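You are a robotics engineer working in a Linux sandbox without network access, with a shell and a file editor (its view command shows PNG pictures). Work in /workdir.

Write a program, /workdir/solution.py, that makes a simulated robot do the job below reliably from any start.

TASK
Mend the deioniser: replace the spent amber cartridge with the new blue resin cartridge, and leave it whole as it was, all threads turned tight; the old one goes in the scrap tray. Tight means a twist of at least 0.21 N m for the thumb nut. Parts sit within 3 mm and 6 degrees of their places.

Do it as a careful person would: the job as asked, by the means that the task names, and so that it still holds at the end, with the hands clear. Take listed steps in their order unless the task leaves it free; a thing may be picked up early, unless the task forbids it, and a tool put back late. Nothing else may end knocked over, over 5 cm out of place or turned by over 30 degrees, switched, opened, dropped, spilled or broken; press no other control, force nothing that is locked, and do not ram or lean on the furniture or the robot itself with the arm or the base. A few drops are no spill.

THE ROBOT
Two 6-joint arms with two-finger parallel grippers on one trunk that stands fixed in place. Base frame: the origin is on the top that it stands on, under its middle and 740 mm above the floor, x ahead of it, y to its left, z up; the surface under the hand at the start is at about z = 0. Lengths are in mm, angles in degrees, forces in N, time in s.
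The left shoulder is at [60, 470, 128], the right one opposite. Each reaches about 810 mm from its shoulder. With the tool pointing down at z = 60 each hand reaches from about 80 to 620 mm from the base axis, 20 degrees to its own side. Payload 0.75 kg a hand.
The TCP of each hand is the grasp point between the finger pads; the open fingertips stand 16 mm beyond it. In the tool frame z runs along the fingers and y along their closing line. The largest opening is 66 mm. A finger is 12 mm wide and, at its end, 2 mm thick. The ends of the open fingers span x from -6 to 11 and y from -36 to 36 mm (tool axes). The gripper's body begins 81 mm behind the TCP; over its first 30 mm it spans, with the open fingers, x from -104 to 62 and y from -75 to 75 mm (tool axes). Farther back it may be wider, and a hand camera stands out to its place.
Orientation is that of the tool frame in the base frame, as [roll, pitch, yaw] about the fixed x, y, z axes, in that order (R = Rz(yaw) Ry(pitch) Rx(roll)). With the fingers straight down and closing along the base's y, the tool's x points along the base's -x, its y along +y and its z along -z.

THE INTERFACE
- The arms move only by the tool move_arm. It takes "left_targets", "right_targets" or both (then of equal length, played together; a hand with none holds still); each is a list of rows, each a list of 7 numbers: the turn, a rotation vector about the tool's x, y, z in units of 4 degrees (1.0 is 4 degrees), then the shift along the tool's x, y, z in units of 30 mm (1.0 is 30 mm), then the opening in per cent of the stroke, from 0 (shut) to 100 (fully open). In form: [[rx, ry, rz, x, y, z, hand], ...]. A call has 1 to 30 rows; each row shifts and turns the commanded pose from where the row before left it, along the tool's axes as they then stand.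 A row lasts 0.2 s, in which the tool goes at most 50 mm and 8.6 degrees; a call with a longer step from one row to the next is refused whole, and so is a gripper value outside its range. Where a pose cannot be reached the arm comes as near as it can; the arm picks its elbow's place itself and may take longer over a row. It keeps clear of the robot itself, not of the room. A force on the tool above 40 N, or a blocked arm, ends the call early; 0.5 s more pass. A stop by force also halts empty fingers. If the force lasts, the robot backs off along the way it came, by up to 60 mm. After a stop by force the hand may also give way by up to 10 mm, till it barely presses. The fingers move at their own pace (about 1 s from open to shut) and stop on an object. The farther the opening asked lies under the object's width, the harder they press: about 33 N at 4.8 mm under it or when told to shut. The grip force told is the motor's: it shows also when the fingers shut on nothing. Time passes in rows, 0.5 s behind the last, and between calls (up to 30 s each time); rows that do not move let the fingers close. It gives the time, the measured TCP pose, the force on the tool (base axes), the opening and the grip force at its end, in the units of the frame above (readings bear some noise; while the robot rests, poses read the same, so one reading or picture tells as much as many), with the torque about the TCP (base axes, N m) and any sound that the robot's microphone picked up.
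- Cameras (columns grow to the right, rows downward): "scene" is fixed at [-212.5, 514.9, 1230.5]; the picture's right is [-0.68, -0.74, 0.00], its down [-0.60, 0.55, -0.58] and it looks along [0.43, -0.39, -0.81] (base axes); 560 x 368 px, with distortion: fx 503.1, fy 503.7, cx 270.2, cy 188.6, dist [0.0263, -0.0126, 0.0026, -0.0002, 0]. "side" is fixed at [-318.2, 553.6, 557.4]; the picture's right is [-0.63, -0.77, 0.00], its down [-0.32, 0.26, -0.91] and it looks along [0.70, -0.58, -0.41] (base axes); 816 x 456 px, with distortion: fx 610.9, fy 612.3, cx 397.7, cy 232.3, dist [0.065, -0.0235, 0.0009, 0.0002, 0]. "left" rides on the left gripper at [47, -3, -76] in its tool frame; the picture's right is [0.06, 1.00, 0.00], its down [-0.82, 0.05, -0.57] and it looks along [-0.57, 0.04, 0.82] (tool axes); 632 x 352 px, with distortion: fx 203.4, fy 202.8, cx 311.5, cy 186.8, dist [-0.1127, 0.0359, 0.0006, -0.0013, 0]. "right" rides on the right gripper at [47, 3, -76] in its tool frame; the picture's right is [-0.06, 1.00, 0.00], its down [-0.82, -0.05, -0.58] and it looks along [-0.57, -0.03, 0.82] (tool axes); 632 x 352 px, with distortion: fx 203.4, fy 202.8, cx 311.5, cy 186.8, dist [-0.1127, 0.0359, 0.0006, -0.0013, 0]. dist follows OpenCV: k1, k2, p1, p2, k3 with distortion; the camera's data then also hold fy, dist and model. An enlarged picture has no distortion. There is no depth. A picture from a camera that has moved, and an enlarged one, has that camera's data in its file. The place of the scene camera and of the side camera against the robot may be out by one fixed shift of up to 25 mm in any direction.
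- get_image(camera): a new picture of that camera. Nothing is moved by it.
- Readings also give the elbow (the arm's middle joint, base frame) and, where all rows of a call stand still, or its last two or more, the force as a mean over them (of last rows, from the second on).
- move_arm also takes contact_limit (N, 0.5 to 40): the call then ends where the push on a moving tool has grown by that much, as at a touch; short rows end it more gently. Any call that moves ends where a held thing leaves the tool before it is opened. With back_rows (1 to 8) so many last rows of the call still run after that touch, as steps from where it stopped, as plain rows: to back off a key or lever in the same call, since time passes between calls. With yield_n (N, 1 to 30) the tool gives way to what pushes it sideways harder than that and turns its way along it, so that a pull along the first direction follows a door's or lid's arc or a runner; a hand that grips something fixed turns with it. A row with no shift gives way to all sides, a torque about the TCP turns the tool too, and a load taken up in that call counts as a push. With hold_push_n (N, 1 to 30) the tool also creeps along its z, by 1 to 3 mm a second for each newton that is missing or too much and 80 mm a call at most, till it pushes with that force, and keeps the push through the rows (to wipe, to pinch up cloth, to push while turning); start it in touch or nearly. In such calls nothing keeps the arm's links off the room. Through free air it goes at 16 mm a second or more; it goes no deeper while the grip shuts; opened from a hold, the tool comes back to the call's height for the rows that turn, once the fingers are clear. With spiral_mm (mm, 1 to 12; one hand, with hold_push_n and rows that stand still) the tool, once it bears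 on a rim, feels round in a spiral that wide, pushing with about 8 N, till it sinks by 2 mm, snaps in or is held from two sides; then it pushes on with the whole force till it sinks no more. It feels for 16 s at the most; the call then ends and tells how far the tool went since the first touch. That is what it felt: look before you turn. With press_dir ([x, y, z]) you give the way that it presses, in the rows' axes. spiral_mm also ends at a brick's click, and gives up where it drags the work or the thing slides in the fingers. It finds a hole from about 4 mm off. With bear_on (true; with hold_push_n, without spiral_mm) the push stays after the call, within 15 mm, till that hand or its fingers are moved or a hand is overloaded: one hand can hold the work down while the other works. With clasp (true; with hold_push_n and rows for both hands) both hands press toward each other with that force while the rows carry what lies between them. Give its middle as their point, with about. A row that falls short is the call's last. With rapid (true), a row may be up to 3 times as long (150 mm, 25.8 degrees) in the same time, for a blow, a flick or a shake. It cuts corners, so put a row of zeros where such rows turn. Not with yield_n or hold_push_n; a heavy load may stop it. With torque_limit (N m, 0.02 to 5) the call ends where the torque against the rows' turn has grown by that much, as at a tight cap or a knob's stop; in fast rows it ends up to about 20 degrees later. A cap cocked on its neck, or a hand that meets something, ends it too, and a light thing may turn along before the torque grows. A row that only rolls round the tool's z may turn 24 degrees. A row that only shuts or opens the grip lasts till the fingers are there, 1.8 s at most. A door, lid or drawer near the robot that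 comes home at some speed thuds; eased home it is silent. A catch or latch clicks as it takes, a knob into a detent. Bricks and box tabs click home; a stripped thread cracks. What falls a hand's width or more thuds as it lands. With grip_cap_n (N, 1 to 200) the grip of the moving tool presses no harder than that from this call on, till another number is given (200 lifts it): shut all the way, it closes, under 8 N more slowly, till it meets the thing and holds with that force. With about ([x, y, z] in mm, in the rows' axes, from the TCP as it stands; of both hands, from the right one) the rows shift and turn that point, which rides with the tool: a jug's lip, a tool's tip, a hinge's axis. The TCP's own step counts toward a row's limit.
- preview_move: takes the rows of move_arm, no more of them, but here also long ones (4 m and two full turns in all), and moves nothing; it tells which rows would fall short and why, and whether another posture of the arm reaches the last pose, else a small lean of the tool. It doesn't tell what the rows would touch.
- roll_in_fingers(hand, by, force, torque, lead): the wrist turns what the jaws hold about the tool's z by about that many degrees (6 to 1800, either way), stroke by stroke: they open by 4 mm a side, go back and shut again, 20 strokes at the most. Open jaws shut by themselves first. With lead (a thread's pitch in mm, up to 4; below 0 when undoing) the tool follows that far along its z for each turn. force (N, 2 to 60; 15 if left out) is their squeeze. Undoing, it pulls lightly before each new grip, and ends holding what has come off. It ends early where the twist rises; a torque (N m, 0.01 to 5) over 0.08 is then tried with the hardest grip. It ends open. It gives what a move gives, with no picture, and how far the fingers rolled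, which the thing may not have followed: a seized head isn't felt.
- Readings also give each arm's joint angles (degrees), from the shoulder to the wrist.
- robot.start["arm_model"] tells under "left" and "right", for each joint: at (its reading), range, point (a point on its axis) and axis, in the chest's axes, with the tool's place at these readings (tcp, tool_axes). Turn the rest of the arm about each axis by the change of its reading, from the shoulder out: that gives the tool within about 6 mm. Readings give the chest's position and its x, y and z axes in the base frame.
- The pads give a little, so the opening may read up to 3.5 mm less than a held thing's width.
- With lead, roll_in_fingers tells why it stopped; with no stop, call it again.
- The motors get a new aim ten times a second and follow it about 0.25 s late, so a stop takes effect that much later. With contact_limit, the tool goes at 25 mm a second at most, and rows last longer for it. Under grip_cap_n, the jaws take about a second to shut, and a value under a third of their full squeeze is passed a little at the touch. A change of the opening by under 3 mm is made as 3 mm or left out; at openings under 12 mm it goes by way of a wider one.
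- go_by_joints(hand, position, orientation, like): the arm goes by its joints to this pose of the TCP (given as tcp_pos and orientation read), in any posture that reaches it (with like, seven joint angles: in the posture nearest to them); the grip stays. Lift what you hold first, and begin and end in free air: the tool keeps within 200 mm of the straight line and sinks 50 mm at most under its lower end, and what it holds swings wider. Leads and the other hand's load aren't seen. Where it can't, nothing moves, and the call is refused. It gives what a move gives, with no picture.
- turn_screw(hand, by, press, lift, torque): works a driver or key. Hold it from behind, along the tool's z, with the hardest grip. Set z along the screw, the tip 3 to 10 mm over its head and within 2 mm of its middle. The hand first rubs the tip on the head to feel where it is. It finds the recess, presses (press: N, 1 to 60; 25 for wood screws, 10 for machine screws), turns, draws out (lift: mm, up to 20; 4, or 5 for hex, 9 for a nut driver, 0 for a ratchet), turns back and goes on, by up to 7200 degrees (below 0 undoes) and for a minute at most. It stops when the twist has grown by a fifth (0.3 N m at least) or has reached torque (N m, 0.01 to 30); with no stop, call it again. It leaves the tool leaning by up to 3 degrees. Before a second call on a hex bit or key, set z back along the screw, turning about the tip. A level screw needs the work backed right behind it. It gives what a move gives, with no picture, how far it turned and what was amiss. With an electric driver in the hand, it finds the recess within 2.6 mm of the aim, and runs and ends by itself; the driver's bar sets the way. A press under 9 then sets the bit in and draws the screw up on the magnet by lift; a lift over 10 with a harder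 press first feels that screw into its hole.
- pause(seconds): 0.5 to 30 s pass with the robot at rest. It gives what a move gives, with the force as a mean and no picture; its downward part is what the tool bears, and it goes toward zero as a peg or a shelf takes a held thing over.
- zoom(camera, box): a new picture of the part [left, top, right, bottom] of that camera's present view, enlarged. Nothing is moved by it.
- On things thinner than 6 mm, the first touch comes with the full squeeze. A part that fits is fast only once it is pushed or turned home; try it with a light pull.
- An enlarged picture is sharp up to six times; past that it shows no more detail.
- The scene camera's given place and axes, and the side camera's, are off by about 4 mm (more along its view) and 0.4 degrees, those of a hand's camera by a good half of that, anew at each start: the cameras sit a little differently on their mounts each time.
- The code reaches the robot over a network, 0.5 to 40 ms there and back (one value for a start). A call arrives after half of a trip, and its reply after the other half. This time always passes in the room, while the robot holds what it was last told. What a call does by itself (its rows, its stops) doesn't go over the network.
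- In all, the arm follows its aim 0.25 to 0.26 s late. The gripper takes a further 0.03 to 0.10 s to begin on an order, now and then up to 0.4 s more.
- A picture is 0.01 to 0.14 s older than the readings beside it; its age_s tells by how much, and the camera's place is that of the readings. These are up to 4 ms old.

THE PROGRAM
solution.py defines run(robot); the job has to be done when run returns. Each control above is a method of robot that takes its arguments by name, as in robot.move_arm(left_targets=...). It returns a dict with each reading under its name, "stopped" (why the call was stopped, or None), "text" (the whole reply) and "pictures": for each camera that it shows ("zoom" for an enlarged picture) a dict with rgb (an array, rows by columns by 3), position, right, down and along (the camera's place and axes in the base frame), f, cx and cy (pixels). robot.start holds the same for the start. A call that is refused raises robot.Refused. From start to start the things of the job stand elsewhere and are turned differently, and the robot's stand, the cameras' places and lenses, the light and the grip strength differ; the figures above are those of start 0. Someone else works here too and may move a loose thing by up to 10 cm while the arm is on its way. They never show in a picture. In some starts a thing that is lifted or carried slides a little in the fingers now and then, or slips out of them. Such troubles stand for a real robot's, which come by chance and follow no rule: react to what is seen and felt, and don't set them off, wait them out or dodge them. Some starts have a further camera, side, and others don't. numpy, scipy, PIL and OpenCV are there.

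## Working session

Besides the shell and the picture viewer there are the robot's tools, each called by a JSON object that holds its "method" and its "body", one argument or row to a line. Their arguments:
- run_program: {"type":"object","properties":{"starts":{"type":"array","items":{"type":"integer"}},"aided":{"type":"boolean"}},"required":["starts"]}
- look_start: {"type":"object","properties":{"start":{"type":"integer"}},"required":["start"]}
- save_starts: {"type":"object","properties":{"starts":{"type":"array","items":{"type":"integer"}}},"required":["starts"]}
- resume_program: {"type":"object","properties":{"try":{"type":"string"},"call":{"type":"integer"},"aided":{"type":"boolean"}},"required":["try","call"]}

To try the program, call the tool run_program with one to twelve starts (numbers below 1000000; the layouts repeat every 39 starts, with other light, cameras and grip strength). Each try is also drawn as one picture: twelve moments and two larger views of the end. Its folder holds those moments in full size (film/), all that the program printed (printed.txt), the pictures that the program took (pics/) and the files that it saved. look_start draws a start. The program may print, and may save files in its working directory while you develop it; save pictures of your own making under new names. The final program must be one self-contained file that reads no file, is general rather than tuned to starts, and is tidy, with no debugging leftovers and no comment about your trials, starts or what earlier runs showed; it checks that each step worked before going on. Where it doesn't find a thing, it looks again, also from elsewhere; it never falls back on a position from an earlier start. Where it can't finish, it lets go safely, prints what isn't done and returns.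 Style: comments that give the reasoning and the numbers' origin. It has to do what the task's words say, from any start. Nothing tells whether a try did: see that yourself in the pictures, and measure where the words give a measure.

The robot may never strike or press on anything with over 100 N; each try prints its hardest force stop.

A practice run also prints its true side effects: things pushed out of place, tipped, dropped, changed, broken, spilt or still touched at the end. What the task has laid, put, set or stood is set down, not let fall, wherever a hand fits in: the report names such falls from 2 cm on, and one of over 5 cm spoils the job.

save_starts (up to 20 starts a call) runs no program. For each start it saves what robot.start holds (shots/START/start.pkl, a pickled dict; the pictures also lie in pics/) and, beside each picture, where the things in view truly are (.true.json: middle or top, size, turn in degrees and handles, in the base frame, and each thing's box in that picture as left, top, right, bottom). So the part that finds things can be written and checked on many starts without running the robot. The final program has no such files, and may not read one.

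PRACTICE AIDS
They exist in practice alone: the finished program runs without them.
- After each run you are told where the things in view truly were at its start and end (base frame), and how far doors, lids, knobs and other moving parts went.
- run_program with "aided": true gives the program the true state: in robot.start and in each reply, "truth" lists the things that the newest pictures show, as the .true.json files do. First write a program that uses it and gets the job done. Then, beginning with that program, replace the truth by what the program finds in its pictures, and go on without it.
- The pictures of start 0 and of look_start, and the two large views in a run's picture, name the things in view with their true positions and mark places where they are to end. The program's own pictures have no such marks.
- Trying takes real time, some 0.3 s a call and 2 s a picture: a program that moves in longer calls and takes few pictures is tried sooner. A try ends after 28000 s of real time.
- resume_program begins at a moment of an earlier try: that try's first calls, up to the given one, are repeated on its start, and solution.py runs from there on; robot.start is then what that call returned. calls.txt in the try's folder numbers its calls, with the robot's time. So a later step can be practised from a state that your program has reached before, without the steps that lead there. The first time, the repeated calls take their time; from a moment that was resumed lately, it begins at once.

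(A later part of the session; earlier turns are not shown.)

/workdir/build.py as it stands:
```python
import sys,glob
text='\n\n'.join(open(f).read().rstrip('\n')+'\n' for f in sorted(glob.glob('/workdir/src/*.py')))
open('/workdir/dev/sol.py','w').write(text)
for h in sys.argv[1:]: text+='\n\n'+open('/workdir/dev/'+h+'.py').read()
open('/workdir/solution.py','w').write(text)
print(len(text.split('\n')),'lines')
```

```bash
cd /workdir && cat src/d_bench.py && cat dev/h.py
```

```text
# ---------------------------------------------------------------- the bench

# The underside of the gripper's body and the same 30 mm farther back, from the data sheet, and the wrist.
# The body has its full width only along the fingers' rail, and is 60 mm wide at its ends.
BODY = np.array([(x, y * np.interp(x, [-104, -40, 35, 62], [30, 75, 75, 30]), z)
                 for x in np.linspace(-104, 62, 12) for y in np.linspace(-1, 1, 11) for z in (-81, -111)
                 if z == -81 or x in (-104, 62) or abs(y) == 1]
                + list(itertools.product((-50, 50), (-50, 0, 50), (-145, -175, -205))))
# Standpoints (x, y, yaw, lean) at z = 300, over all that stands on the table. The first list shows the
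# table ahead, from two places, since a cartridge seen from straight above hides its colour. The second
# is for looking again; it adds the rest of what the arm can reach.
SURVEY = ([(230, 340, -15, -15), (230, 340, -15, 12), (250, 120, 10, 12), (250, 120, 10, -15)],
          [(420, 440, 30, 15), (240, 560, -90, 0), (180, 140, -120, 0), (0, 140, 0, 0), (300, 200, -20, 25)])


def fingers(opening):
    corners = [(piece + [0, opening / 2, 0]) * [1, side, 1] for piece in FINGER for side in (-1, 1)]
    return np.concatenate([(P[:, None] * t + P * (1 - t))[np.triu_indices(len(P))] for P in corners for t in (.3, .7)])


def tips(T):
    """The height of the lowest point of the fingertips, which touch down 18.4 mm beyond the TCP."""
    return apply(T, [(8.6, 0, 18.4), (-1.2, 0, 18.4)])[:, 2].min()


def rim(name, step=12):
    """Points on a part's edges, in its own frame."""
    return np.concatenate([outline(solid, solid[1], step)[0] for solid in shape(name)])


def extent(name, T):
    """The heights of a part's lowest and highest point."""
    z = apply(T, rim(name, 3))[:, 2]
    return z.min(), z.max()


def middle(name, T):
    return apply(T, [0, 0, height(name) / 2])


def laid(name, T):
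    """The pose in which a part turned like T touches the table, with its middle over the origin."""
    return at(*-middle(name, T)[:2], -extent(name, T)[0]) @ T


class Bench:
    """What is where, kept up to date by looking, and the ways between."""

    def __init__(self, robot):
        self.arm = Arm(robot)
        self.mounted = {name: T for name, T in HOME.items() if name != 'blue'}  # in the frame of the base
        self.loose = {}  # in the robot's frame
        self.held, self.hold = None, None  # a name, and its pose in the tool frame
        self.fixtures = [([can(65, 0, 180, BLACK, *self.arm.shoulder[:2])], np.eye(4))]  # what the arm itself stands on
        self.floor, self.rider = None, []  # the map of the table; what the blue cartridge carries
        self.missing = self.hindrance = None  # a part that is being looked for; one that lies in the hand's way

    def pose(self, name):
        if name == self.held:
            return self.arm.true() @ self.hold
        return self.loose[name] if name in self.loose else self.arm.device() @ self.mounted[name]

    def solids(self, name):
        return shape(name) + self.rider * (name == 'blue')

    def parts(self, *without):
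        return [(self.solids(name), self.pose(name)) for name in [*self.mounted, *self.loose, self.held] if name not in (None, *without)]

    # -- finding

    def survey(self):
        """Find the deioniser, the new cartridge and the tray, calibrate the arm and map the free table."""
        arm, views = self.arm, []
        arm.clear_other_hand()
        if not (arm.calibrate_camera() or arm.calibrate_camera()):
            raise Trouble('the hand camera does not show the fingertips')
        for standpoints in SURVEY:
            for x, y, yaw, lean in standpoints:
                self.travel(hand_pose([x, y, 300], yaw, lean))
                views += arm.look()
            fixed = [View(arm.robot.get_image(camera=name)['pictures'][name])
                     for name in ('scene', 'side') if name in arm.robot.start['pictures']]
            if not self.calibrate(self.search('base', views + fixed, Floor.CENTRE, Floor.RADIUS), views):
                continue
            for name in ('blue', 'tray'):
                found = (self.search(name, arm.placed(views), Floor.CENTRE, Floor.RADIUS)
                         or self.search(name, fixed, Floor.CENTRE, Floor.RADIUS))
                if found:
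                    self.loose[name] = found[0]
            if len(self.loose) == 2:
                self.fixtures.append((BOARD, find_board(views)))
                self.floor = Floor(views, self.parts(), self.fixtures[-1])
                return
        raise Trouble('the deioniser, the blue cartridge and the tray were not all found')

    def marks(self):
        """The parts by whose colours the deioniser is told from above."""
        names = ('head', 'nut 1', 'nut 2') if 'head' in self.mounted else ('seal 1', 'seal 2')
        return [(shape(name), self.mounted[name]) for name in names if name in self.mounted]

    def assembly(self):
        return [(self.solids(name), T) for name, T in self.mounted.items()]

    def search(self, name, views, centre, radius, rests=(np.eye(4),), least=.5):
        """Poses, the likeliest first, at which a patch of colour and the edges both show a thing in one of rests."""
        whole = name == 'base'
        others, floor = ([], None) if whole else (self.parts(name), self.floor)
        found = []
        for view, rest in itertools.product(views, rests):
            rise, tilt = (8, 2) if whole else (4, 8) if cocked(rest) else (1, .5)
            prior = spread([10, 10, rise], [tilt, tilt, 5 if whole else 10])
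            parts = self.assembly() if whole else [(self.solids(name), rest)]
            for place in patches(view, self.marks() if whole else parts, others, centre, radius, 1 if whole else 2 if view.zoom > 1 else 4, floor):
                if kind(name) in ('blue', 'amber') and rest[2, 2] > .7:  # the colour shows on the wall that faces the camera
                    place = at(*(place[:2, 3] + 12 * unit(place[:2, 3] - view.pose[:2, 3])))
                if not (whole or self.borne(name, place @ rest)):
                    continue
                pivot = (0, 0) if whole else apply(rest, biggest(shape(name))[1])[:2]  # the middle of the patch
                for turn in range(0, 360, 180 if whole else 30 if abs(rest[2, 2]) < .7 else 360):
                    T = place @ at(*pivot, 0, turn) @ inv(at(*pivot))
                    if view.zoom > 1:  # a small part's rims lie close together, and a fit would take one for another
                        T = scan(view, self.solids(name), T @ rest, others, 9) @ inv(rest)
                    fit = fit_parts([view], [(solids, T @ P) for solids, P in parts], others, T[:3, 3], prior, (10, 6, 4, 3))
                    T = fit.motion @ T
                    T = (T if cocked(rest) else at(*T[:2, 3], 0, heading(T))) @ rest
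                    T = raised(T, extent(name, rest)[0] - extent(name, T)[0])
                    if fit.score > least and fit.count > 12 and (whole or self.borne(name, T) and self.propped(name, T)):
                        found.append((fit.count * fit.score, T))
        return [T for _, T in sorted(found, key=lambda item: -item[0])]

    def borne(self, name, T):
        """Whether a part at T is outside of the others, with the table or one of them under it."""
        others, point, low = self.parts(name), middle(name, T), extent(name, T)[0]
        return (distance(point, others + [(PORTS, self.arm.device())]) > 2
                and (low < 5 or distance(np.r_[point[:2], low - 6], others) < 3))

    def propped(self, name, T):
        """Whether a part, if it is cocked at T, has something to lean on."""
        return not cocked(T) or distance(apply(T, rim(name, 4)), self.parts(name)).min() < 8

    def calibrate(self, places, views):
        """Look at the deioniser from both sides; its known shape shows how the hand truly stands."""
        arm = self.arm
        for place in places[:3]:
            arm.anchor(place)
            seen = 0
            for side in (90, -90, 45, -135):
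                T = self.viewpoint(apply(arm.device(), [0, 0, 100]), 160, heading(arm.device()) + side)
                self.travel(T)
                views += arm.look()
                seen += self.sight(views[-1:], (16, 10, 6, 3, 3)) if seen else self.regain(views[-1:])
                if seen == 2:
                    return True
        return False

    def viewpoint(self, target, far, yaw):
        """A reachable pose near that yaw, with target in the camera's clear strip, far mm beyond the TCP."""
        def pose(turn, lean):
            # The strip's middle is 11 degrees off the fingers' axis; a held part hides that, but not what is beside it.
            x, y = np.array([.12, .55] if self.held else [.2, 0]) * (far + 76)
            return hand_pose(target, yaw + turn, lean) @ at(x - 47, y, -far)
        options = sorted(itertools.product(range(-180, 180, 20), (12, 0, -12, 24)), key=lambda o: abs(o[0]) + 2 * abs(o[1] - 12))
        for T in itertools.starmap(pose, options):
            if self.reaches(T) and self.clearance(T) > 15:
                return T
        raise Trouble('there is no place to look from')

    def sight(self, views, reaches=(7, 4, 2, 2)):
        """Bring the arm's calibration and the deioniser's place up to date, if the views show it about as expected.

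        It stands free, and turning a nut can drag it. So unless the fit is a clear one, places around are tried too.
        """
        arm, parts, others = self.arm, self.assembly(), self.parts(*self.mounted)
        best = arm.sight(views, parts, others, reaches)
        if best.score < .72:
            fit = max((arm.sight(views, parts, others, (12, 7, 4, 2, 2), pushed) for pushed in itertools.product((0, -6, 6), repeat=2)),
                      key=lambda fit: fit.score * fit.count)
            if fit.score * fit.count > 1.15 * best.score * best.count:
                best = fit
        if best.score > .55 and best.count > 60:
            arm.state, arm.cov = best.estimate
            arm.placed(views)
            return True
        return False

    def regain(self, views):
        """Find the deioniser afresh, near where it was thought to be."""
        before = self.arm.device()
        for T in self.search('base', views[:1], before[:2, 3], 130):
            self.arm.anchor(T)
            if self.sight(views, (16, 10, 6, 3, 3)):
                return True
        self.arm.anchor(before)
        return False

    def examine(self, name, views, shift, degrees, reaches=(9, 6, 4, 2, 2), farther=()):
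        """The pose at which the views show a part, given how far it may be from the expected one; or None.

        Unless the first fit is a clear one, the fit is also started from the poses farther.
        """
        shift = np.maximum(shift, [0, 0, 1.5 * (name == 'head')])  # it is so big in the picture that its width tells its height
        prior, others = spread(shift, degrees, self.arm.true() if name == self.held else np.eye(4)), self.parts(name)
        best, merit = None, 0
        for i, T in enumerate([self.pose(name), *farther]):
            fit = fit_parts(views, [(self.solids(name), T)], others, middle(name, T), prior, reaches, .25)
            score = min(fit.score, fit.least + .1) if name in ('head', 'tray') and name in self.loose else fit.score
            if score > .5 and fit.count > 12 and score * fit.count > merit:
                best, merit = fit.motion @ T, score * fit.count * (1 if i else 1.1)  # a move has to show clearly
                if i == 0 and score > .62:
                    break
        return best

    # -- getting about

    def clearance(self, T, opening=66, ignore=(), trusted=60):
        """How far the hand at T, with what it holds, is from the things on the table.

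        Below the height trusted, the fingers are not held to the map of the floor: a part hides the floor beside it.
        """
        points = [BODY, fingers(opening)] + ([apply(self.hold, rim(self.held))] if self.held else [])
        points = apply(T, np.concatenate(points))
        nearest = distance(points, self.parts(self.held, *ignore) + self.fixtures).min()
        if self.floor:  # what is not known is taken to rise like the instruction board: by 1.9 to 1, up to 240
            high = points[(points[:, 2] > trusted) | (np.arange(len(points)) < len(BODY))]
            nearest = min(nearest, np.maximum(self.floor.room(high) + high[:, 2] / 1.9, high[:, 2] - 240).min())
        return nearest

    def posture(self, T):
        """Place, tilt and the wrist's roll of a hand pose. Ways run straight in these, so never past the roll's end."""
        tilt = unit(np.cross([0, 0, -1], T[:3, 2])) * np.arccos(min(1, -T[2, 2]))
        return np.r_[T[:3, 3], tilt, wrap(heading(frame(rotation(-tilt)) @ T) - self.arm.bearing(T[:3, 3]))]

    def reaches(self, T):
        return self.arm.reaches(T) and abs(self.posture(T)[6]) < ROLL

    def posed(self, posture, z):
        """The hand's pose with that posture at the height z, or as high as the arm reaches there."""
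        T = nudge(hand_pose([*posture[:2], z], posture[6] + self.arm.bearing(posture)), np.r_[0, 0, 0, posture[3:6]])
        return raised(T, min(0, self.arm.headroom(T)))

    def lowest(self, posture, least):
        """The height, from least upwards, at which the hand clears everything by 20 mm, or else by as much as it can."""
        rooms = []
        for z in least + np.arange(0, 300, 15):
            T = self.posed(posture, z)
            room = self.clearance(T, self.arm.width, trusted=0) if self.floor else 20
            if self.held:
                room = min(room, extent(self.held, T @ self.hold)[0] + 5)
            if room >= 20:
                return z
            rooms.append((room, -z))
        if max(rooms)[0] < 3:
            raise Trouble('there is no free way for the hand')
        return -max(rooms)[1]

    def travel(self, T):
        """Go to T over what is in the way. A part is carried low, so that it has not far to fall."""
        arm = self.arm
        a, b = self.posture(arm.true()), self.posture(T)
        d, nearest = b - a, min(180, arm.radius(a), arm.radius(b))  # keep off the arm's own foot
        stations = np.linspace(a, b, int(max(norm(d[:2]) / 30, np.degrees(norm(d[3:6])) / 5, abs(d[6]) / 7)) + 2)
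        for c in stations[1:-1]:
            c[:2] = arm.shoulder[:2] + (c[:2] - arm.shoulder[:2]) * max(1, nearest / arm.radius(c))
            c[2] = self.lowest(c, (min if self.held else max)(a[2], b[2]))
        z = stations[:, 2]
        z[:] = np.minimum(np.maximum.accumulate(z), np.maximum.accumulate(z[::-1])[::-1])  # no dips on the way
        path = []
        for p, q in zip(stations, stations[1:]):  # up before a step across, down after it
            levels = np.linspace(p[2], q[2], int(abs(q[2] - p[2]) / 30 + 1.95))
            path += [self.posed(p, z) for z in levels[1:]] + [self.posed(q, q[2])] if q[2] > p[2] else [self.posed(q, z) for z in levels]
        arm.follow(path)
import re,pickle,time,traceback,json,os
np.set_printoptions(precision=1,suppress=True,linewidth=200)
CFG=json.load(open('/workdir/dev/cfg.json'))
K6=np.array([1,1,1,57.3,57.3,57.3])
class Tap:
    def __init__(s,robot,n=0): s.robot=robot; s.n=n; s.start=robot.start; s.Refused=robot.Refused; s.last=robot.start
    def __getattr__(s,n):
        def f(**k):
            s.n+=1; r=getattr(s.robot,n)(**k); s.last=r
            ex=[l for l in r['text'].split('\n') if n=='move_arm' and re.search('sound|hear|click|thud|crack|left the|short',l,re.I)]
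            watch(r)
            if r.get('stopped') or ex: log('!!',r.get('stopped'),ex)
            return r
        return f
SEEN={}
def watch(r):
    for t in r.get('truth',[]):
        if t['name'] in ('deioniser base','blue resin cartridge','spent tray','deioniser head','spent amber cartridge'):
            p=np.array(t.get('centre',t.get('top'))); o=SEEN.get(t['name']); SEEN[t['name']]=p
            if o is not None and norm(p-o)>(2.5 if 'base' in t['name'] else 12) and (norm(p[:2]-ST['job'].arm.read[:2,3])>(0 if 'base' in t['name'] else 45) or ST['job'].arm.opening>0 and p[2]<20 and o[2]<20) and (ST['job'].held or '-')[:4] not in t['name']: log('## MOVED',t['name'],o,p,t['yaw'],t.get('tilt'))
LOG=open('log.txt','w'); ST={}
def log(*a):
    print('[%d]'%ST['tap'].n,*a,file=LOG); LOG.flush()
def wrap_m(cls,name,after):
    f=getattr(cls,name)
    def g(self,*a,**k):
        n=ST['tap'].n; r=f(self,*a,**k); after(self,r,ST['tap'].n-n,*a,**k); return r
    setattr(cls,name,g)
def draw(view,parts,others=[]):
    im=np.clip(view.image@inv(OPPONENT).T*view.grey,0,255).astype(np.uint8)[...,::-1].copy()
    P,*rest=part_edges(view,parts,others)
    if len(P):
        n,o,w=match(view,P,*rest,round(2*view.zoom))
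        for p,k,x in zip(view.project(P),w,o): cv2.circle(im,tuple(np.round(p*8).astype(int).tolist()),8,(0,255,0) if k>0 and abs(x)<1.1*view.zoom else (0,0,255),-1,cv2.LINE_AA,3)
    return cv2.resize(im,(632,352))
_fp=fit_parts
def fit_parts(views,parts,others,*a):
    f=_fp(views,parts,others,*a); ST['fit']=(f,views,parts,others); ST.setdefault('fits',[]).append(ST['fit']); return f
def fitinfo(tag):
    f,views,parts,others=ST['fit']; name='f%04d_%s.jpg'%(ST['tap'].n,tag.replace(' ',''))
    if CFG.get('draw',1) or f.score<.6: cv2.imwrite(name,np.hstack([draw(v,[(a,f.motion@b) for a,b in parts],others) for v in views]))
    return '%s %s sc %.2f/%d L%.2f'%(tag,f.step*K6,f.score,f.count,f.least)
_sight=Bench.sight
def sight_(self,*a):
    ST['fits']=[]; D=self.arm.device(); r=_sight(self,*a); fs=ST['fits']
    ST['fit']=next((f for f in fs if f[0].estimate[0] is self.arm.state),fs[0])
    log('  ',fitinfo('sight'),r,'' if len(fs)==1 else 'first %.2f/%d moved %s'%(fs[0][0].score,fs[0][0].count,(gap(self.arm.device(),D)*K6)[[0,1,5]])); return r
Bench.sight=sight_
_ex=Bench.examine
def ex_(s,name,*a,**k):
    ST['fits']=[]; T0=s.pose(name); r=_ex(s,name,*a,**k); fs=ST['fits']
    ST['fit']=max(fs,key=lambda f:f[0].score*f[0].count) if r is None else min(fs,key=lambda f:norm(f[0].motion@f[2][0][1]-r))
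    log('  ',fitinfo('ex '+name),'' if len(fs)==1 else 'of %d first %.2f total %s'%(len(fs),fs[0][0].score,None if r is None else gap(r,T0)[:3])); return r
Bench.examine=ex_
wrap_m(Bench,'search',lambda s,r,n,name,*a,**k: log('  search',name,[(T[:2,3],round(heading(T))) for T in r[:2]]))
TN={'nut':'thumb nut','sleeve':'pressure','seal':'cartridge seal','head':'deioniser head','amber':'amber','blue':'blue','tray':'tray'}
def truth(name,near=None):
    c=[np.array(t.get('centre',t.get('top')),float) for t in ST['tap'].last.get('truth',[]) if name in t['name']]
    return None if not c else c[0] if near is None else min(c,key=lambda p:norm(p-near))
def terr(name):
    j=ST['job']; p=middle(name,j.pose(name)); t=truth(TN[kind(name)],p)
    return '' if t is None else 'terr %s'%(j.arm.true()[:3,:3].T@(p-t))
def settled(s,r,n,T,point,*a,**k): log('   settle',r,n,apply(T,point)-apply(s.true(),point),(gap(T,s.true())*K6)[3:],terr(ST['job'].held) if ST['job'].held else '')
wrap_m(Arm,'settle',settled)
wrap_m(Arm,'plunge',lambda s,r,n,d,*a,**k: log('   plunge %.1f of %.1f n%d Fz %.1f z %.1f'%(r,d,n,s.push,s.true()[2,3])))
def sent(s,r,n,aims,*a,**k):
    if CFG.get('q')==2 and ST['job'].held: j=ST['job']; log('      send dev',apply(inv(s.device()),j.pose(j.held)[:3,3]),'F',np.array(s.reply['left_wrist_force']),'%.1f'%s.push,'lag',np.degrees(aims[-1]-s.q-s.sag(s.q)).round(2).tolist(),'q',np.degrees(s.q).round(2).tolist())
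wrap_m(Arm,'send',sent)
def dev(s): return apply(inv(s.device()),s.true()[:3,3])
wrap_m(Arm,'grip',lambda s,r,n,o,f=None: log('   grip',o,f,'w',s.width,s.reply['left_gripper_force'],'dev',dev(s)) if o==0 else None)
wrap_m(Arm,'roll',lambda s,r,n,d,*a,**k: log('   roll %d q7 %.1f M %.2f F %s dev %s'%(d,np.degrees(s.q[5]),s.torque,np.array(s.reply['left_wrist_force']),dev(s)),r or '',np.degrees(s.q[:5]).round(2).tolist() if CFG.get('q') else '') if s.opening==0 or CFG.get('q') else None)
wrap_m(Bench,'travel',lambda s,r,n,T: log(' travel',T[:3,3],'roll %d r %d err'%(s.posture(T)[6],s.arm.radius(T[:3,3])),gap(T,s.arm.true())*K6))
wrap_m(Job,'seated',lambda s,r,n,name,*a: log('  seated',name,r,(gap(s.mounted[name],HOME[name])*K6)))
wrap_m(Job,'seek',lambda s,r,n,name: log('  SOUGHT',name,s.pose(name)[:3,3],name in s.mounted))
wrap_m(Job,'catches',lambda s,r,n,name: log('  catches',r))
wrap_m(Job,'press_home',lambda s,r,n,name: log('  press_home %.1f'%r))
wrap_m(Job,'tighten',lambda s,r,n,name: log('  tighten',name,r,'friction %.3f'%np.median(s.idle)))
wrap_m(Job,'check_hold',lambda s,r,n,*a: log('  hold',s.held,s.hold[:3,3],s.hold[:2,2]*57.3,r))
import sys
_astray=Job.astray
Job.astray=lambda s,*a: 9 if CFG.get('drag') and sys._getframe(1).f_code.co_name=='wind_back' else _astray(s,*a)
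_follow=Arm.follow
def follow_(s,path,free=True):
    j=ST['job']; d=CFG.get('drop')
    if d and j.held==d[0][0] and ST.get('step',0)>=d[0][1] and len(path)>d[0][2]+2 and norm(gap(path[-1],path[0])[:3])>70:
        k=d.pop(0)[2]; q=s.q; aims=[]
        for T in path[:k+2]: q=s.aim(T,q); aims.append(s.chain(q+s.sag(q))[0])
        poses=[]
        for T in aims:
            last=poses[-1] if poses else s.command; st=gap(T,last); n=int(max(norm(st[:3])/48,np.degrees(norm(st[3:]))/8.4))+1
            poses+=[nudge(last,st*(i+1)/n) for i in range(n)]
        s.play(poses,[0]*(len(poses)-3)+[min(66,s.width+12)]*3); s.grip(0); log('DROPPED at',j.pose(j.held)[:3,3]); raise Trouble('dropped on purpose')
    return _follow(s,path,free)
Arm.follow=follow_
_settle=Arm.settle
def settle_(s,T,point,*a,**k):
    j=ST['job']; d=CFG.get('fumble')
    if d and j.held==d[0][0] and sys._getframe(1).f_code.co_name=='fit_over':
        name,dx,dy,dz=d.pop(0); T=raised(T@at(dx,dy),dz); s.glide(T); _settle(s,T,point,1,5,3)
        s.grip(min(66,s.width+10)); s.grip(0); log('FUMBLED',name,dx,dy,dz); ST['fumbled']=True
        tr(TN[kind(name)],'blue' if name=='seal' else 'base'); raise Trouble('dropped on purpose')
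    return _settle(s,T,point,*a,**k)
Arm.settle=settle_
def attempt_(self,text,step,*args):
    count=0
    while count<6:
        try:
            if count: self.recover(count>1)
            step(*args); return True
        except (Trouble,self.arm.robot.Refused,np.linalg.LinAlgError) as trouble:
            print(f'Trying to {text}: {trouble}.'); log('XXX',trouble)
            if ST.pop('fumbled',0): count=0
        count+=1
    return False
if CFG.get('fumble'): Job.attempt=attempt_
def tr(*names):
    r=ST['tap'].get_image(camera='scene'); log('TRUTH',*['%s %s y%d t%s|'%(t['name'][:9],np.array(t.get('centre',t.get('top'))),t['yaw'],t.get('tilt')) for t in r.get('truth',[]) if any(n in t['name'] for n in names)])
def peek(P,rad=60,cams=('scene','side')):
    robot=ST['tap']
    for cam in cams:
        if cam not in ST['cams']: continue
        v=View(robot.get_image(camera=cam)['pictures'][cam]); c=v.project(np.array(P)); k=rad*v.f[0]/norm(P-v.pose[:3,3])
        try: robot.zoom(camera=cam,box=[int(max(0,c[0]-k)),int(max(0,c[1]-k*.6)),int(min(v.size[0],c[0]+k)),int(min(v.size[1],c[1]+k*.6))])
        except robot.Refused: pass
def save(job,i):
    r=job.arm.robot; job.arm.robot=None; rep=job.arm.reply; job.arm.reply={k:v for k,v in rep.items() if k!='pictures'}
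    pickle.dump((r.n,i,ST['cams'],job.__dict__|{'arm':job.arm.__dict__|{'whole':None,'w':job.arm.whole.__dict__|{'image':None,'free':None}},'floor':job.floor and job.floor.__dict__}),open('step%02d.pkl'%i,'wb')); job.arm.robot=r
def load(robot,f):
    n,i,ST['cams'],d=pickle.load(open(f,'rb')); ST['tap']=Tap(robot,n); job=Job.__new__(Job); job.__dict__={'seal_rides':False,'idle':[],'missing':None,'hindrance':None}|d; d=job.__dict__
    d.setdefault('rider',SEAL_ON*d['seal_rides'])
    a=Arm.__new__(Arm); a.__dict__=d['arm']; a.robot=ST['tap']; job.arm=a
    if 'w' in a.__dict__: a.whole=View.__new__(View); a.whole.__dict__=a.w
    if d['floor']: fl=Floor.__new__(Floor); fl.__dict__=d['floor']; job.floor=fl; fl.__dict__.setdefault('covered',fl.grid[...,0]<-1e9)
    d.setdefault('fixtures',[([can(65, 0, 180, BLACK, *a.shoulder[:2])], np.eye(4))])
    if job.floor and 'bare' not in fl.__dict__:
        g=level_grid(Floor.CENTRE,0,Floor.RADIUS,4); fl.bare=(fl.room(g)>0)&(abs(g[...,:2]-[300,190])<400).all(-1); fl.grid=g; fl.add([])
    return job,i
def dump(job):
    ST['dumps']=ST.get('dumps',0)+1; save(job,100+ST['dumps']); tr('')
def run(robot):
    t0=time.time(); c0=time.process_time()
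    if CFG.get('resume'): job,first=load(robot,'/workdir/runs/'+CFG['resume'])
    else: ST['tap']=Tap(robot); ST['cams']=list(robot.start['pictures']); job,first=Job(ST['tap']),0
    ST['job']=job; first=CFG.get('first',first)
    try:
        for i,(text,f,*a) in list(enumerate(job.steps()))[first:CFG.get('last',99)]:
            log('== STEP',i,f.__name__,*a); ST['step']=i
            def g(*a):
                try: f(*a)
                except Exception: log('XX',' '.join(re.findall(r'in (\w+)\n',traceback.format_exc()))+' '+traceback.format_exc().split('\n')[-2]); dump(job); raise
            if not job.attempt(text,g,*a): print('FAILED',text); break
            save(job,i+1); print('%d@%d'%(i+1,ST['tap'].n),end=' ')
        if 'extra' in globals(): extra(job)
    except Exception: log(traceback.format_exc()); print(traceback.format_exc()[-500:])
    print('real %.0f s cpu %.0f'%(time.time()-t0,time.process_time()-c0))
```

```bash
cd /workdir && cat src/a_geom.py src/b_vis.py
```

```text
"""Mend the deioniser: swap the spent amber cartridge for the blue one.

The left arm does the whole job. It takes off the thumb nuts, the sleeves and the head and sets them
on free table, moves the seal from the amber cartridge to the blue one (which comes without), stands
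the amber one in the scrap tray and the blue one in the cup, and builds the rest up again.

Every place comes from the hand camera: known shapes are fitted to the edges in its pictures. The same
fits calibrate the arm, whose readings are some degrees off. Units are mm, N and N m; angles are in
radians inside, and in degrees where a name or a comment says so. Poses are 4 x 4 matrices.
"""
import itertools
from collections import namedtuple

import cv2
import numpy as np
from numpy.linalg import inv, norm, solve
from scipy.spatial.transform import Rotation


class Trouble(Exception):
    """A step cannot be done."""


# ---------------------------------------------------------------- poses

def rotation(vector):
    return cv2.Rodrigues(np.array(vector, float))[0]


def rotvec(R):
    return Rotation.from_matrix(R).as_rotvec()


def frame(R=np.eye(3), p=(0, 0, 0)):
    T = np.eye(4)
    T[:3, :3], T[:3, 3] = R, p
    return T


def at(x, y, z=0, yaw=0):
    """An upright pose; yaw in degrees."""
    return frame(rotation([0, 0, np.radians(yaw)]), [x, y, z])


def pitch(degrees):
    return frame(rotation([0, np.radians(degrees), 0]))


def hand_pose(p, yaw, lean=0):
    """Fingers down at p, the camera looking towards yaw; lean swings the fingertips that way (degrees)."""
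    return at(*p, yaw) @ pitch(180 - lean)


def heading(T):
    """The yaw of an upright pose or a hand pose, in degrees."""
    return np.degrees(np.arctan2(-T[0, 1], T[1, 1]))


def wrap(degrees):
    return (degrees + 180) % 360 - 180


def apply(T, points):
    return np.asarray(points, float) @ T[:3, :3].T + T[:3, 3]


def unit(v):
    return v / np.maximum(norm(v, axis=-1, keepdims=True), 1e-9)


def gap(A, B):
    """Shift and turn that take B to A, in base axes."""
    return np.r_[A[:3, 3] - B[:3, 3], rotvec(A[:3, :3] @ B[:3, :3].T)]


def nudge(T, step):
    return frame(rotation(step[3:]) @ T[:3, :3], T[:3, 3] + step[:3])


def raised(T, dz):
    return at(0, 0, dz) @ T


def cocked(T):
    """Whether the z axis of T is more than 12 degrees from both upright and level."""
    return .2 < abs(T[2, 2]) < .978


def levelled(T):
    """T with its z axis set exactly up, down or level, whichever is nearest."""
    axis = T[:3, 2]
    rest = unit(axis * ([0, 0, 1] if abs(axis[2]) > .7 else [1, 1, 0]))
    return nudge(T, np.r_[0, 0, 0, unit(np.cross(axis, rest)) * np.arccos(min(1, axis @ rest))])


def twist(step, centre):
    """The motion that turns by step[3:] about centre and shifts by step[:3]."""
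    R = rotation(step[3:])
    return frame(R, centre - R @ centre + step[:3])


# ---------------------------------------------------------------- the parts

# Colours are multiples of the table's grey, which takes out the light and the camera's colour cast.
TABLE, BRASS, SLATE, BEIGE, BLACK, WHITE, STEEL, AMBER, BLUE, RED, HOLE = np.array([
    (1, 1, 1), (.95, .68, .18), (.48, .51, .56), (1.1, 1.08, .98), (.27, .27, .27), (1.25, 1.25, 1.25),
    (.85, .85, .87), (1.3, .75, .2), (.35, .45, 1.15), (.85, .22, .18), (.2, .2, .2)])


def can(radius, z0, z1, colour, x=0, y=0):
    return 'can', np.array([x, y, (z0 + z1) / 2]), np.array([radius, radius, (z1 - z0) / 2]), colour


def box(length, width, z0, z1, colour):
    return 'box', np.array([0, 0, (z0 + z1) / 2]), np.array([length / 2, width / 2, (z1 - z0) / 2]), colour


def cartridge(colour):
    return [can(20, 0, 11, WHITE), can(19.95, 11, 59.4, colour), can(20, 59.4, 69.5, WHITE),
            can(6.95, 69.5, 83.2, WHITE)]


# Outlines as the cameras see them, measured by triangulation; z = 0 is each part's underside.
SHAPES = {
    'base': [box(239.2, 83.9, 1, 22, BEIGE)] + [can(3.9, 22, 133.5, STEEL, x) for x in (-100, 100)]
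            + [can(24.15, 22, 32.1, BLACK, x) for x in (-58, 0, 58)],
    'carbon': cartridge(BLACK), 'fine': cartridge(WHITE), 'amber': cartridge(AMBER), 'blue': cartridge(BLUE),
    'seal': [can(13.5, 0, 5, RED)],  # what shows through its bore would mislead, so that is left out
    'head': [box(229.6, 41.6, .4, 16, SLATE)] + [can(5.2, 15.9, 16.02, HOLE, x) for x in (-100, 100)],
    'sleeve': [can(9.8, 0, 9.8, STEEL), can(5.4, 9.7, 9.82, HOLE)],
    'nut': [can(8.5, 0, 5.3, BRASS), can(14.95, 5.3, 16, BRASS), can(4.2, 15.9, 16.02, HOLE)],
    'tray': [box(89, 123, 1, 23, RED), box(73, 139, 1, 23, RED)] + [can(8, 1, 23, RED, x, y) for x in (-36.5, 36.5) for y in (-61.5, 61.5)],
}
# Where each part belongs in the frame of the base: x runs from the carbon to the fine filter cartridge.
HOME = {
    'base': at(0, 0), 'carbon': at(-58, 0, 22), 'fine': at(58, 0, 22), 'amber': at(0, 0, 22), 'blue': at(0, 0, 22),
    'seal 1': at(-58, 0, 92), 'seal': at(0, 0, 92), 'seal 2': at(58, 0, 92), 'head': at(0, 0, 97),
    'sleeve 1': at(-100, 0, 113), 'sleeve 2': at(100, 0, 113), 'nut 1': at(-100, 0, 123), 'nut 2': at(100, 0, 123),
}
# The seal on the blue cartridge. Where it may have come off, it has no colour, and no edge beside it counts.
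SEAL_ON, SEAL_PERHAPS = ([can(13.5, 69.5, 75, colour)] for colour in (RED, np.full(3, np.nan)))
PORTS = [can(10, 0, 22, STEEL, x) for x in (-131, 131)]  # round the hose ports at the base's ends, which look like sleeves
# The instruction board with the easel behind it, in the frame of its sheet; 10 mm wider each way for the doubt in its place.
BOARD = [('box', np.array([0, 75, 148]), np.array([220, 65, 149]), WHITE)]
ROD_TOP, SHOULDER_OF_CARTRIDGE = 134, 70


def kind(name):
    return name.split()[0]


def shape(name):
    return SHAPES[kind(name)]


def biggest(solids):
    return max(solids, key=lambda solid: solid[2].prod())


def height(name):
    return max(centre[2] + half[2] for _, centre, half, _ in shape(name))


def distance(points, parts):
    """How far each point is from the nearest of parts, a list of (solids, pose); below 0 inside."""
    nearest = np.full(points.shape[:-1], np.inf)
    for solids, T in parts:
        local = apply(inv(T), points)
        for form, centre, half, _ in solids:
            d = abs(local - centre) - half
            if form == 'can':
                d = np.stack([norm((local - centre)[..., :2], axis=-1) - half[0], d[..., 2]], -1)
            nearest = np.minimum(nearest, norm(np.maximum(d, 0), axis=-1) + np.minimum(d.max(-1), 0))
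    return nearest


# ---------------------------------------------------------------- seeing

# Brightness, red against green, yellow against blue.
OPPONENT = np.array([[.33, .33, .33], [1, -1, 0], [.5, .5, -1]])
# One finger as two convex pieces, in tool axes, y counted from its pad: (x, z, (y, y)).
FINGER = [np.array([(x, y, z) for x, z, ys in piece for y in ys], float) for piece in (
    [(8.6, 17.1, (0, 2)), (-1.2, 17.1, (0, 2)), (19, -36, (5, 26)), (19, -55, (6, 26)), (-27, -53, (6.5, 24))],
    [(19, -36, (6, 24)), (27, -42, (6, 25)), (30, -62, (6, 26)), (-27, -53, (6.5, 24)), (-30, -70, (7, 24)),
     (19, -72, (6, 24))])]
# The outline of a fingertip against the table, from its outer flank round to its inner one.
FINGERTIP = np.array([(15, 16.3, -15), (8.6, 1.9, 17.1), (8, -.07, 17.1), (-1.15, -.14, 17.05), (-12.6, 3.06, -14.4)])


class View:
    """A picture with its camera."""

    def __init__(self, picture, grey=None):
        rgb = np.asarray(picture['rgb'], float)
        self.size = np.array(rgb.shape[1::-1])
        axes = np.c_[picture['right'], picture['down'], picture['along']]
        self.pose = frame(Rotation.from_matrix(axes).as_matrix(), picture['position'])
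        self.f = np.array([picture['f'], picture.get('fy', picture['f'])])
        self.centre = np.array([picture['cx'], picture['cy']])
        self.lens = np.array(picture.get('dist', [0] * 5), float)
        if grey is None:  # most of what is bright is table
            pixels = rgb.reshape(-1, 3)[::7]
            bright = pixels[pixels.mean(1) >= np.percentile(pixels.mean(1), 55)]
            balanced = bright / np.median(bright, 0)
            grey = np.median(bright[np.ptp(balanced, axis=1) <= .2 * balanced.mean(1)], 0)
        self.grey, self.zoom = grey, 1
        self.image = cv2.GaussianBlur((rgb / grey @ OPPONENT.T).astype(np.float32), (0, 0), .7)
        self.free = np.ones(rgb.shape[:2], np.uint8)

    def project(self, points):
        c = apply(inv(self.pose), points)
        x, y = (np.clip(c[..., i] / np.maximum(c[..., 2], 1e-3), -2.5, 2.5) for i in (0, 1))
        k1, k2, p1, p2, k3 = self.lens
        r = x * x + y * y
        g = 1 + r * (k1 + r * (k2 + r * k3))
        bent = np.stack([x * g + 2 * p1 * x * y + p2 * (r + 2 * x * x), y * g + p1 * (r + 2 * y * y) + 2 * p2 * x * y], -1)
        return bent * self.f + self.centre

    def hide_fingers(self, width):
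        """Mask the fingers; the pose must be that in the tool frame."""
        for side, piece in itertools.product((-1, 1), FINGER):
            P = (piece + [0, width / 2, 0]) * [1, side, 1]
            P = np.concatenate([P[:, None] * t + P * (1 - t) for t in (.15, .3, .5)]).reshape(-1, 3)  # the lens bends edges
            cv2.fillConvexPoly(self.free, cv2.convexHull(np.round(self.project(P)).astype(np.int32)), 0)
        side = 2 * int(.012 * self.f[0]) + 3  # about 1 mm more at the fingertips
        self.free = cv2.erode(self.free, np.ones((side, side), np.uint8))

    def sample(self, uv):
        uv = uv.astype(np.float32)
        return cv2.remap(self.image, uv[..., 0], uv[..., 1], cv2.INTER_LINEAR, borderMode=cv2.BORDER_REPLICATE)

    def sees(self, uv, border=3):
        inside = ((uv > border) & (uv < self.size - 1 - border)).all(-1)
        uv = np.clip(uv, 0, self.size - 1).astype(int)
        return inside & (self.free[uv[..., 1], uv[..., 0]] > 0)


def cast(parts, eye, points):
    """Range and colour of what a ray from eye towards each point meets first."""
    rays = unit(points - eye)
    nearest, colours = np.full(len(points), np.inf), np.tile(TABLE, (len(points), 1))
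    for solids, T in parts:
        origin, d = apply(inv(T), eye), rays @ T[:3, :3]
        d = np.where(abs(d) < 1e-9, 1e-9, d)
        for form, centre, half, colour in solids:
            o = origin - centre
            near, far = np.sort([(-half - o) / d, (half - o) / d], 0)
            if form == 'can':
                a, b = (d[:, :2] ** 2).sum(1), d[:, :2] @ o[:2]
                square = b * b - a * (o[:2] @ o[:2] - half[0] ** 2)
                root = np.sqrt(np.maximum(square, 0))
                wall, leave = (-b - root) / a, np.where(square > 0, (-b + root) / a, -1)
            else:
                wall, leave = near[:, :2].max(1), far[:, :2].min(1)
            t = np.maximum(wall, near[:, 2])
            hit = (t < np.minimum(leave, far[:, 2])) & (t > 0) & (t < nearest)
            nearest[hit] = t[hit]
            colours[hit] = colour * np.where(wall[hit] > near[hit, 2], .8, 1)[:, None]  # walls get less light
    return nearest, colours


def outline(solid, eye, step):
    """Points on a solid's edges and silhouette, and the edge's direction at each."""
    form, centre, half, _ = solid
    points, ways, lines = [], [], []
    if form == 'can':
        a = np.linspace(0, 2 * np.pi, int(np.clip(2 * np.pi * half[0] / step, 12, 72)), endpoint=False)
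        for z in (-1, 1):
            points.append(half * np.c_[np.cos(a), np.sin(a), 0 * a + z])
            ways.append(np.c_[-np.sin(a), np.cos(a), 0 * a])
        o = eye - centre
        if norm(o[:2]) > 1.05 * half[0]:
            for a in np.arctan2(o[1], o[0]) + np.array([-1, 1]) * np.arccos(half[0] / norm(o[:2])):
                lines.append([half * [np.cos(a), np.sin(a), z] for z in (-1, 1)])
    else:
        for k, a, b in itertools.product(range(3), (-1, 1), (-1, 1)):
            lines.append([half * np.roll([end, a, b], k) for end in (-1, 1)])
    for a, b in lines:
        n = int(min(norm(b - a) / step, 60))
        points.append(a + (b - a) * (np.arange(n)[:, None] + .5) / max(n, 1))
        ways.append(np.tile(unit(b - a), (n, 1)))
    return np.concatenate(points) + centre, np.concatenate(ways)


def part_edges(view, parts, others):
    """The edges of parts that the view should show: points, ways along and across, and the step in colour.

    The last array marks edges that the light may turn either way: weak ones, and those of metal and of holes.
    """
    eye = view.pose[:3, 3]
    P, along, either = [], [], []
    for solids, T in parts:
        local = apply(inv(T), eye)
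        for solid in solids:
            points, ways = outline(solid, local, 5 * norm(local - solid[1]) / view.f[0])  # every 5 px
            P.append(apply(T, points))
            along.append(ways @ T[:3, :3].T)
            either.append([any(solid[3] is colour for colour in (BRASS, STEEL, HOLE))] * len(points))
    P, along, either = map(np.concatenate, (P, along, either))
    keep = view.sees(view.project(P)) & ((P - eye) @ view.pose[:3, 2] > 15)
    P, along, either = P[keep], along[keep], either[keep]
    reach, across = norm(P - eye, axis=1), unit(np.cross(along, P - eye))
    wide = 2.5 * reach[:, None] / view.f[0]  # an edge with another within 2.5 px is too blurred to use
    ranges, colours = cast(parts + others, eye, np.concatenate([P + o * across for o in (-wide, -.2, .2, wide)]))
    ranges, colours = ranges.reshape(4, -1), colours.reshape(4, -1, 3) @ OPPONENT.T
    before, step, behind = np.diff(colours, axis=0)
    size = norm(step, axis=1)
    keep = (ranges[1:3].max(0) > reach - 1) & (size > .09) & (norm(before, axis=1) + norm(behind, axis=1) < size / 2)
    return P[keep], along[keep], across[keep], step[keep], (either | (size < .45))[keep]


def finger_edges(view, motion):
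    """The same for the two fingertips, which are dark against the table."""
    P, along, inner = [], [], []
    for side in (-1, 1):
        corners = (FINGERTIP + [0, view.width / 2, 0]) * [1, side, 1]
        for a, b, t in ((1, 0, np.linspace(.05, .9, 20)), (2, 3, np.linspace(.2, .8, 6)), (3, 4, np.linspace(.05, .95, 20))):
            P.append(corners[a] + np.outer(t, corners[b] - corners[a]))
            along.append(np.tile(unit(corners[b] - corners[a]), (len(t), 1)))
            inner.append(np.tile([2, side * (view.width / 2 + 4), 2], (len(t), 1)))
    P, inner = apply(motion, np.concatenate(P)), apply(motion, np.concatenate(inner))
    along = np.concatenate(along) @ motion[:3, :3].T
    across = unit(np.cross(along, P - view.pose[:3, 3]))
    across *= np.sign(((P - inner) * across).sum(1))[:, None]
    keep = view.sees(view.project(P))
    return P[keep], along[keep], across[keep], np.tile([.6, 0, 0], (keep.sum(), 1)), np.zeros(keep.sum(), bool)


def match(view, P, along, across, step, either, reach):
    """Search up to reach px across each edge for its step in colour: normals, offsets and weights."""
    uv = view.project(P)
    tangent = unit(view.project(P + .1 * along) - uv)
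    normal = tangent[:, ::-1] * [1, -1]
    normal *= np.sign(((view.project(P + .1 * across) - uv) * normal).sum(1))[:, None]
    offsets = np.arange(-reach - 2, reach + 3.)
    line = uv[:, None] + offsets[:, None] * normal[:, None]
    colours = sum(view.sample(line + k * tangent[:, None]) for k in (-1.5, 0, 1.5)) / 3
    change = (colours[:, 2:] - colours[:, :-2]) / 2 * view.sees(line[:, 1:-1], 1)[..., None]
    slope = np.where(either[:, None], norm(change, axis=2), np.einsum('ijk,ik->ij', change, unit(step)))
    size, middle = np.where(either, .3, norm(step, axis=1)), slope[:, 1:-1]
    peaks = (middle >= slope[:, :-2]) & (middle > slope[:, 2:])
    merit = np.minimum(middle / (.02 + .1 * size[:, None]), 1.3) * peaks * np.exp(-.7 * (offsets[2:-2] / reach) ** 2)
    best = merit.argmax(1)
    a, b, c = (slope[np.arange(len(P)), best + k] for k in range(3))
    found = (merit.max(1) > 0) & (b > .008 + .035 * np.minimum(size, .45))  # well above the grain
    offset = offsets[best + 2] + .5 * (a - c) / np.minimum(a - 2 * b + c, -1e-6)
    return normal, np.where(found, offset, 0), found * np.clip(b / .07, 0, 1)


class Fit:
    """The small motion about centre that lays edges(view, motion) on the pictures.

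    prior is that motion's covariance beforehand, cov afterwards; score is the share of the edge points
    that the pictures bear out, least the same for the level direction that is worst off: the sides of a long
    part fit however far it is shifted along them. The search narrows from pass to pass and drops what does not agree.
    Reaches and offsets are in pixels of the picture as it is before any enlarging. The outline may look
    larger or smaller by swell mm; blur does that to a small part, and it must not be taken for range.
    """

    def __init__(self, views, edges, centre, prior, reaches, swell=.01):
        self.step, self.cov, self.score, self.count, self.least = np.zeros(6), prior, 0, 0, 0
        self.motion, stiffness = np.eye(4), np.pad(inv(prior), (0, 1))
        stiffness[6, 6] = swell ** -2
        for reach in reaches:
            rows = []
            for view in views:
                P, *rest = edges(view, self.motion)
                if len(P):
                    normal, offset, weight = match(view, P, *rest, round(reach * view.zoom))
                    G = np.stack([((view.project(P + .05 * e) - view.project(P)) * normal).sum(1) / .05 for e in np.eye(3)], 1)
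                    out = P - apply(self.motion, centre)
                    grow = (G * out).sum(1) / norm(out, axis=1).mean()
                    rows.append(np.c_[np.c_[G, np.cross(out, G), grow, offset] / view.zoom, weight])
            if not rows:
                self.score = self.count = 0
                return
            rows = np.concatenate(rows)
            J, offset, weight, d = rows[:, :7], rows[:, 7], rows[:, 8], np.zeros(7)
            for scale in np.geomspace(reach, max(.6, reach / 4), 5):
                w = weight / (1 + ((offset - J @ d) / scale) ** 2) ** 2 / (1.4 + scale) ** 2
                H = J.T @ (J * w[:, None]) + stiffness
                d = solve(H, J.T @ (w * offset) - stiffness[:, :6] @ self.step)
            self.step = np.r_[self.step[:3] + d[:3], rotvec(rotation(d[3:6]) @ rotation(self.step[3:]))]
            agree = (weight > 0) & (abs(offset - J @ d) < 1.1)
            self.motion, self.cov, self.score, self.count = twist(self.step, centre), inv(H)[:6, :6], agree.mean(), agree.sum()
            ways = unit(J[:, :2])
            self.least = np.linalg.eigvals(solve(ways.T @ ways + np.eye(2), ways[agree].T @ ways[agree])).real.min()


def fit_parts(views, parts, others, centre, prior, reaches, swell=.01):
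    return Fit(views, lambda view, motion: part_edges(view, [(solids, motion @ T) for solids, T in parts], others),
               centre, prior, reaches, swell)


def spread(shift, degrees, T=np.eye(4)):
    """Covariance of a small motion, from standard deviations along and about the axes of T."""
    B = np.kron(np.eye(2), T[:3, :3]) * np.r_[shift, np.radians(degrees)]
    return B @ B.T
```

```bash
cd /workdir && cp -r src dev/bak/src_094 && python build.py h && cat dev/cfg.json && cat dev/lv.sh
```

```text
2036 lines
{"draw":0,"resume":"083_start118/step08.pkl","last":10,"fumble":[["blue",-4,3,2],["blue",6,0,3],["blue",-12,0,10]]}
#!/bin/bash
# lv.sh run from to [exclude-regex]
awk -v a=$2 -v b=$3 '{n=substr($1,2)+0; if ($1 ~ /^\[/) on=(n>=a && n<=b); if(on) print}' /workdir/runs/$1/log.txt | sed 's/  */ /g; s/\[ /[/g; s/ \]/]/g; s/-0\. /0 /g; s/\. / /g; s/\.\]/]/g' | grep -Ev "${4:-^$}" | cut -c1-170
```

{"method": "resume_program", "body": {
  "try": "083_start118",
  "call": 341,
  "aided": true
}}

```text
start 118: the program ran to its end; ended at 901 s after 316 calls; force stops 0; side effects: none; picture: runs/094_start118/film.png
truly, at the start (base frame, mm): deioniser base middle [280.0, 141.0, 67.0], turned -47.0 degrees; carbon cartridge middle [240.0, 183.0, 64.0], turned -47.0 degrees; blue resin cartridge middle [217.0, 317.0, 42.0], turned 41.0 degrees; fine filter cartridge middle [320.0, 99.0, 64.0], turned -47.0 degrees; deioniser head middle [280.0, 141.0, 105.0], turned -47.0 degrees; pressure sleeve middle [212.0, 214.0, 118.0], turned -47.0 degrees; pressure sleeve middle [349.0, 69.0, 118.0], turned -47.0 degrees; thumb nut middle [212.0, 214.0, 131.0], turned -47.0 degrees; thumb nut middle [349.0, 69.0, 131.0], turned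 -47.0 degrees; spent amber cartridge middle [280.0, 141.0, 64.0], turned -47.0 degrees; spent tray top [215.0, -99.0, 4.0], turned -101.0 degrees; sonde body middle [340.0, -480.0, 38.0], turned -90.0 degrees; battery middle [248.0, -355.0, 30.0], turned -90.0 degrees; sealing ring middle [215.0, -480.0, 16.0], turned -90.0 degrees; leaflet middle [550.0, 187.0, 133.0], turned -85.0 degrees; battery middle [202.0, -355.0, 30.0], turned -90.0 degrees
truly, at the end (base frame, mm): deioniser base middle [280.0, 141.0, 67.0], turned -47.0 degrees; carbon cartridge middle [241.0, 184.0, 64.0], turned -45.0 degrees; cartridge seal middle [241.0, 183.0, 95.0], turned -45.0 degrees; blue resin cartridge middle [281.0, 141.0, 64.0], turned 45.0 degrees; cartridge seal middle [153.0, 165.0, 14.0], turned -19.0 degrees; fine filter cartridge middle [321.0, 99.0, 64.0], turned -47.0 degrees; cartridge seal middle [320.0, 100.0, 95.0], turned -47.0 degrees; deioniser head middle [131.0, 146.0, 8.0], turned -61.0 degrees; pressure sleeve middle [307.0, 325.0, 5.0], turned -29.0 degrees; pressure sleeve middle [378.0, 290.0, 5.0], turned -164.0 degrees; thumb nut middle [319.0, 253.0, 8.0], turned -166.0 degrees; thumb nut middle [391.0, 215.0, 8.0], turned -107.0 degrees; spent amber cartridge middle [180.0, -81.0, 46.0], turned -71.0 degrees; spent tray top [215.0, -99.0, 4.0], turned -101.0 degrees; sonde body middle [340.0, -480.0, 38.0], turned -90.0 degrees; battery middle [248.0, -355.0, 30.0], turned -90.0 degrees
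Trying to put in the blue cartridge: dropped on purpose.
Trying to put in the blue cartridge: dropped on purpose.
Trying to put in the blue cartridge: dropped on purpose.
9@572 Trying to make sure of its seal: the fingers do not get round the seal.
Trying to make sure of its seal: there is no room for the hand at the seal.
Trying to make sure of its seal: there is no room for the hand at the seal.
Trying to make sure of its seal: there is no room for the hand at the seal.
Trying to make sure of its seal: there is no room for the hand at the seal.
Trying to make sure of its seal: there is no room for the hand at the seal.
FAILED make sure of its seal
real 338 s cpu 116
```

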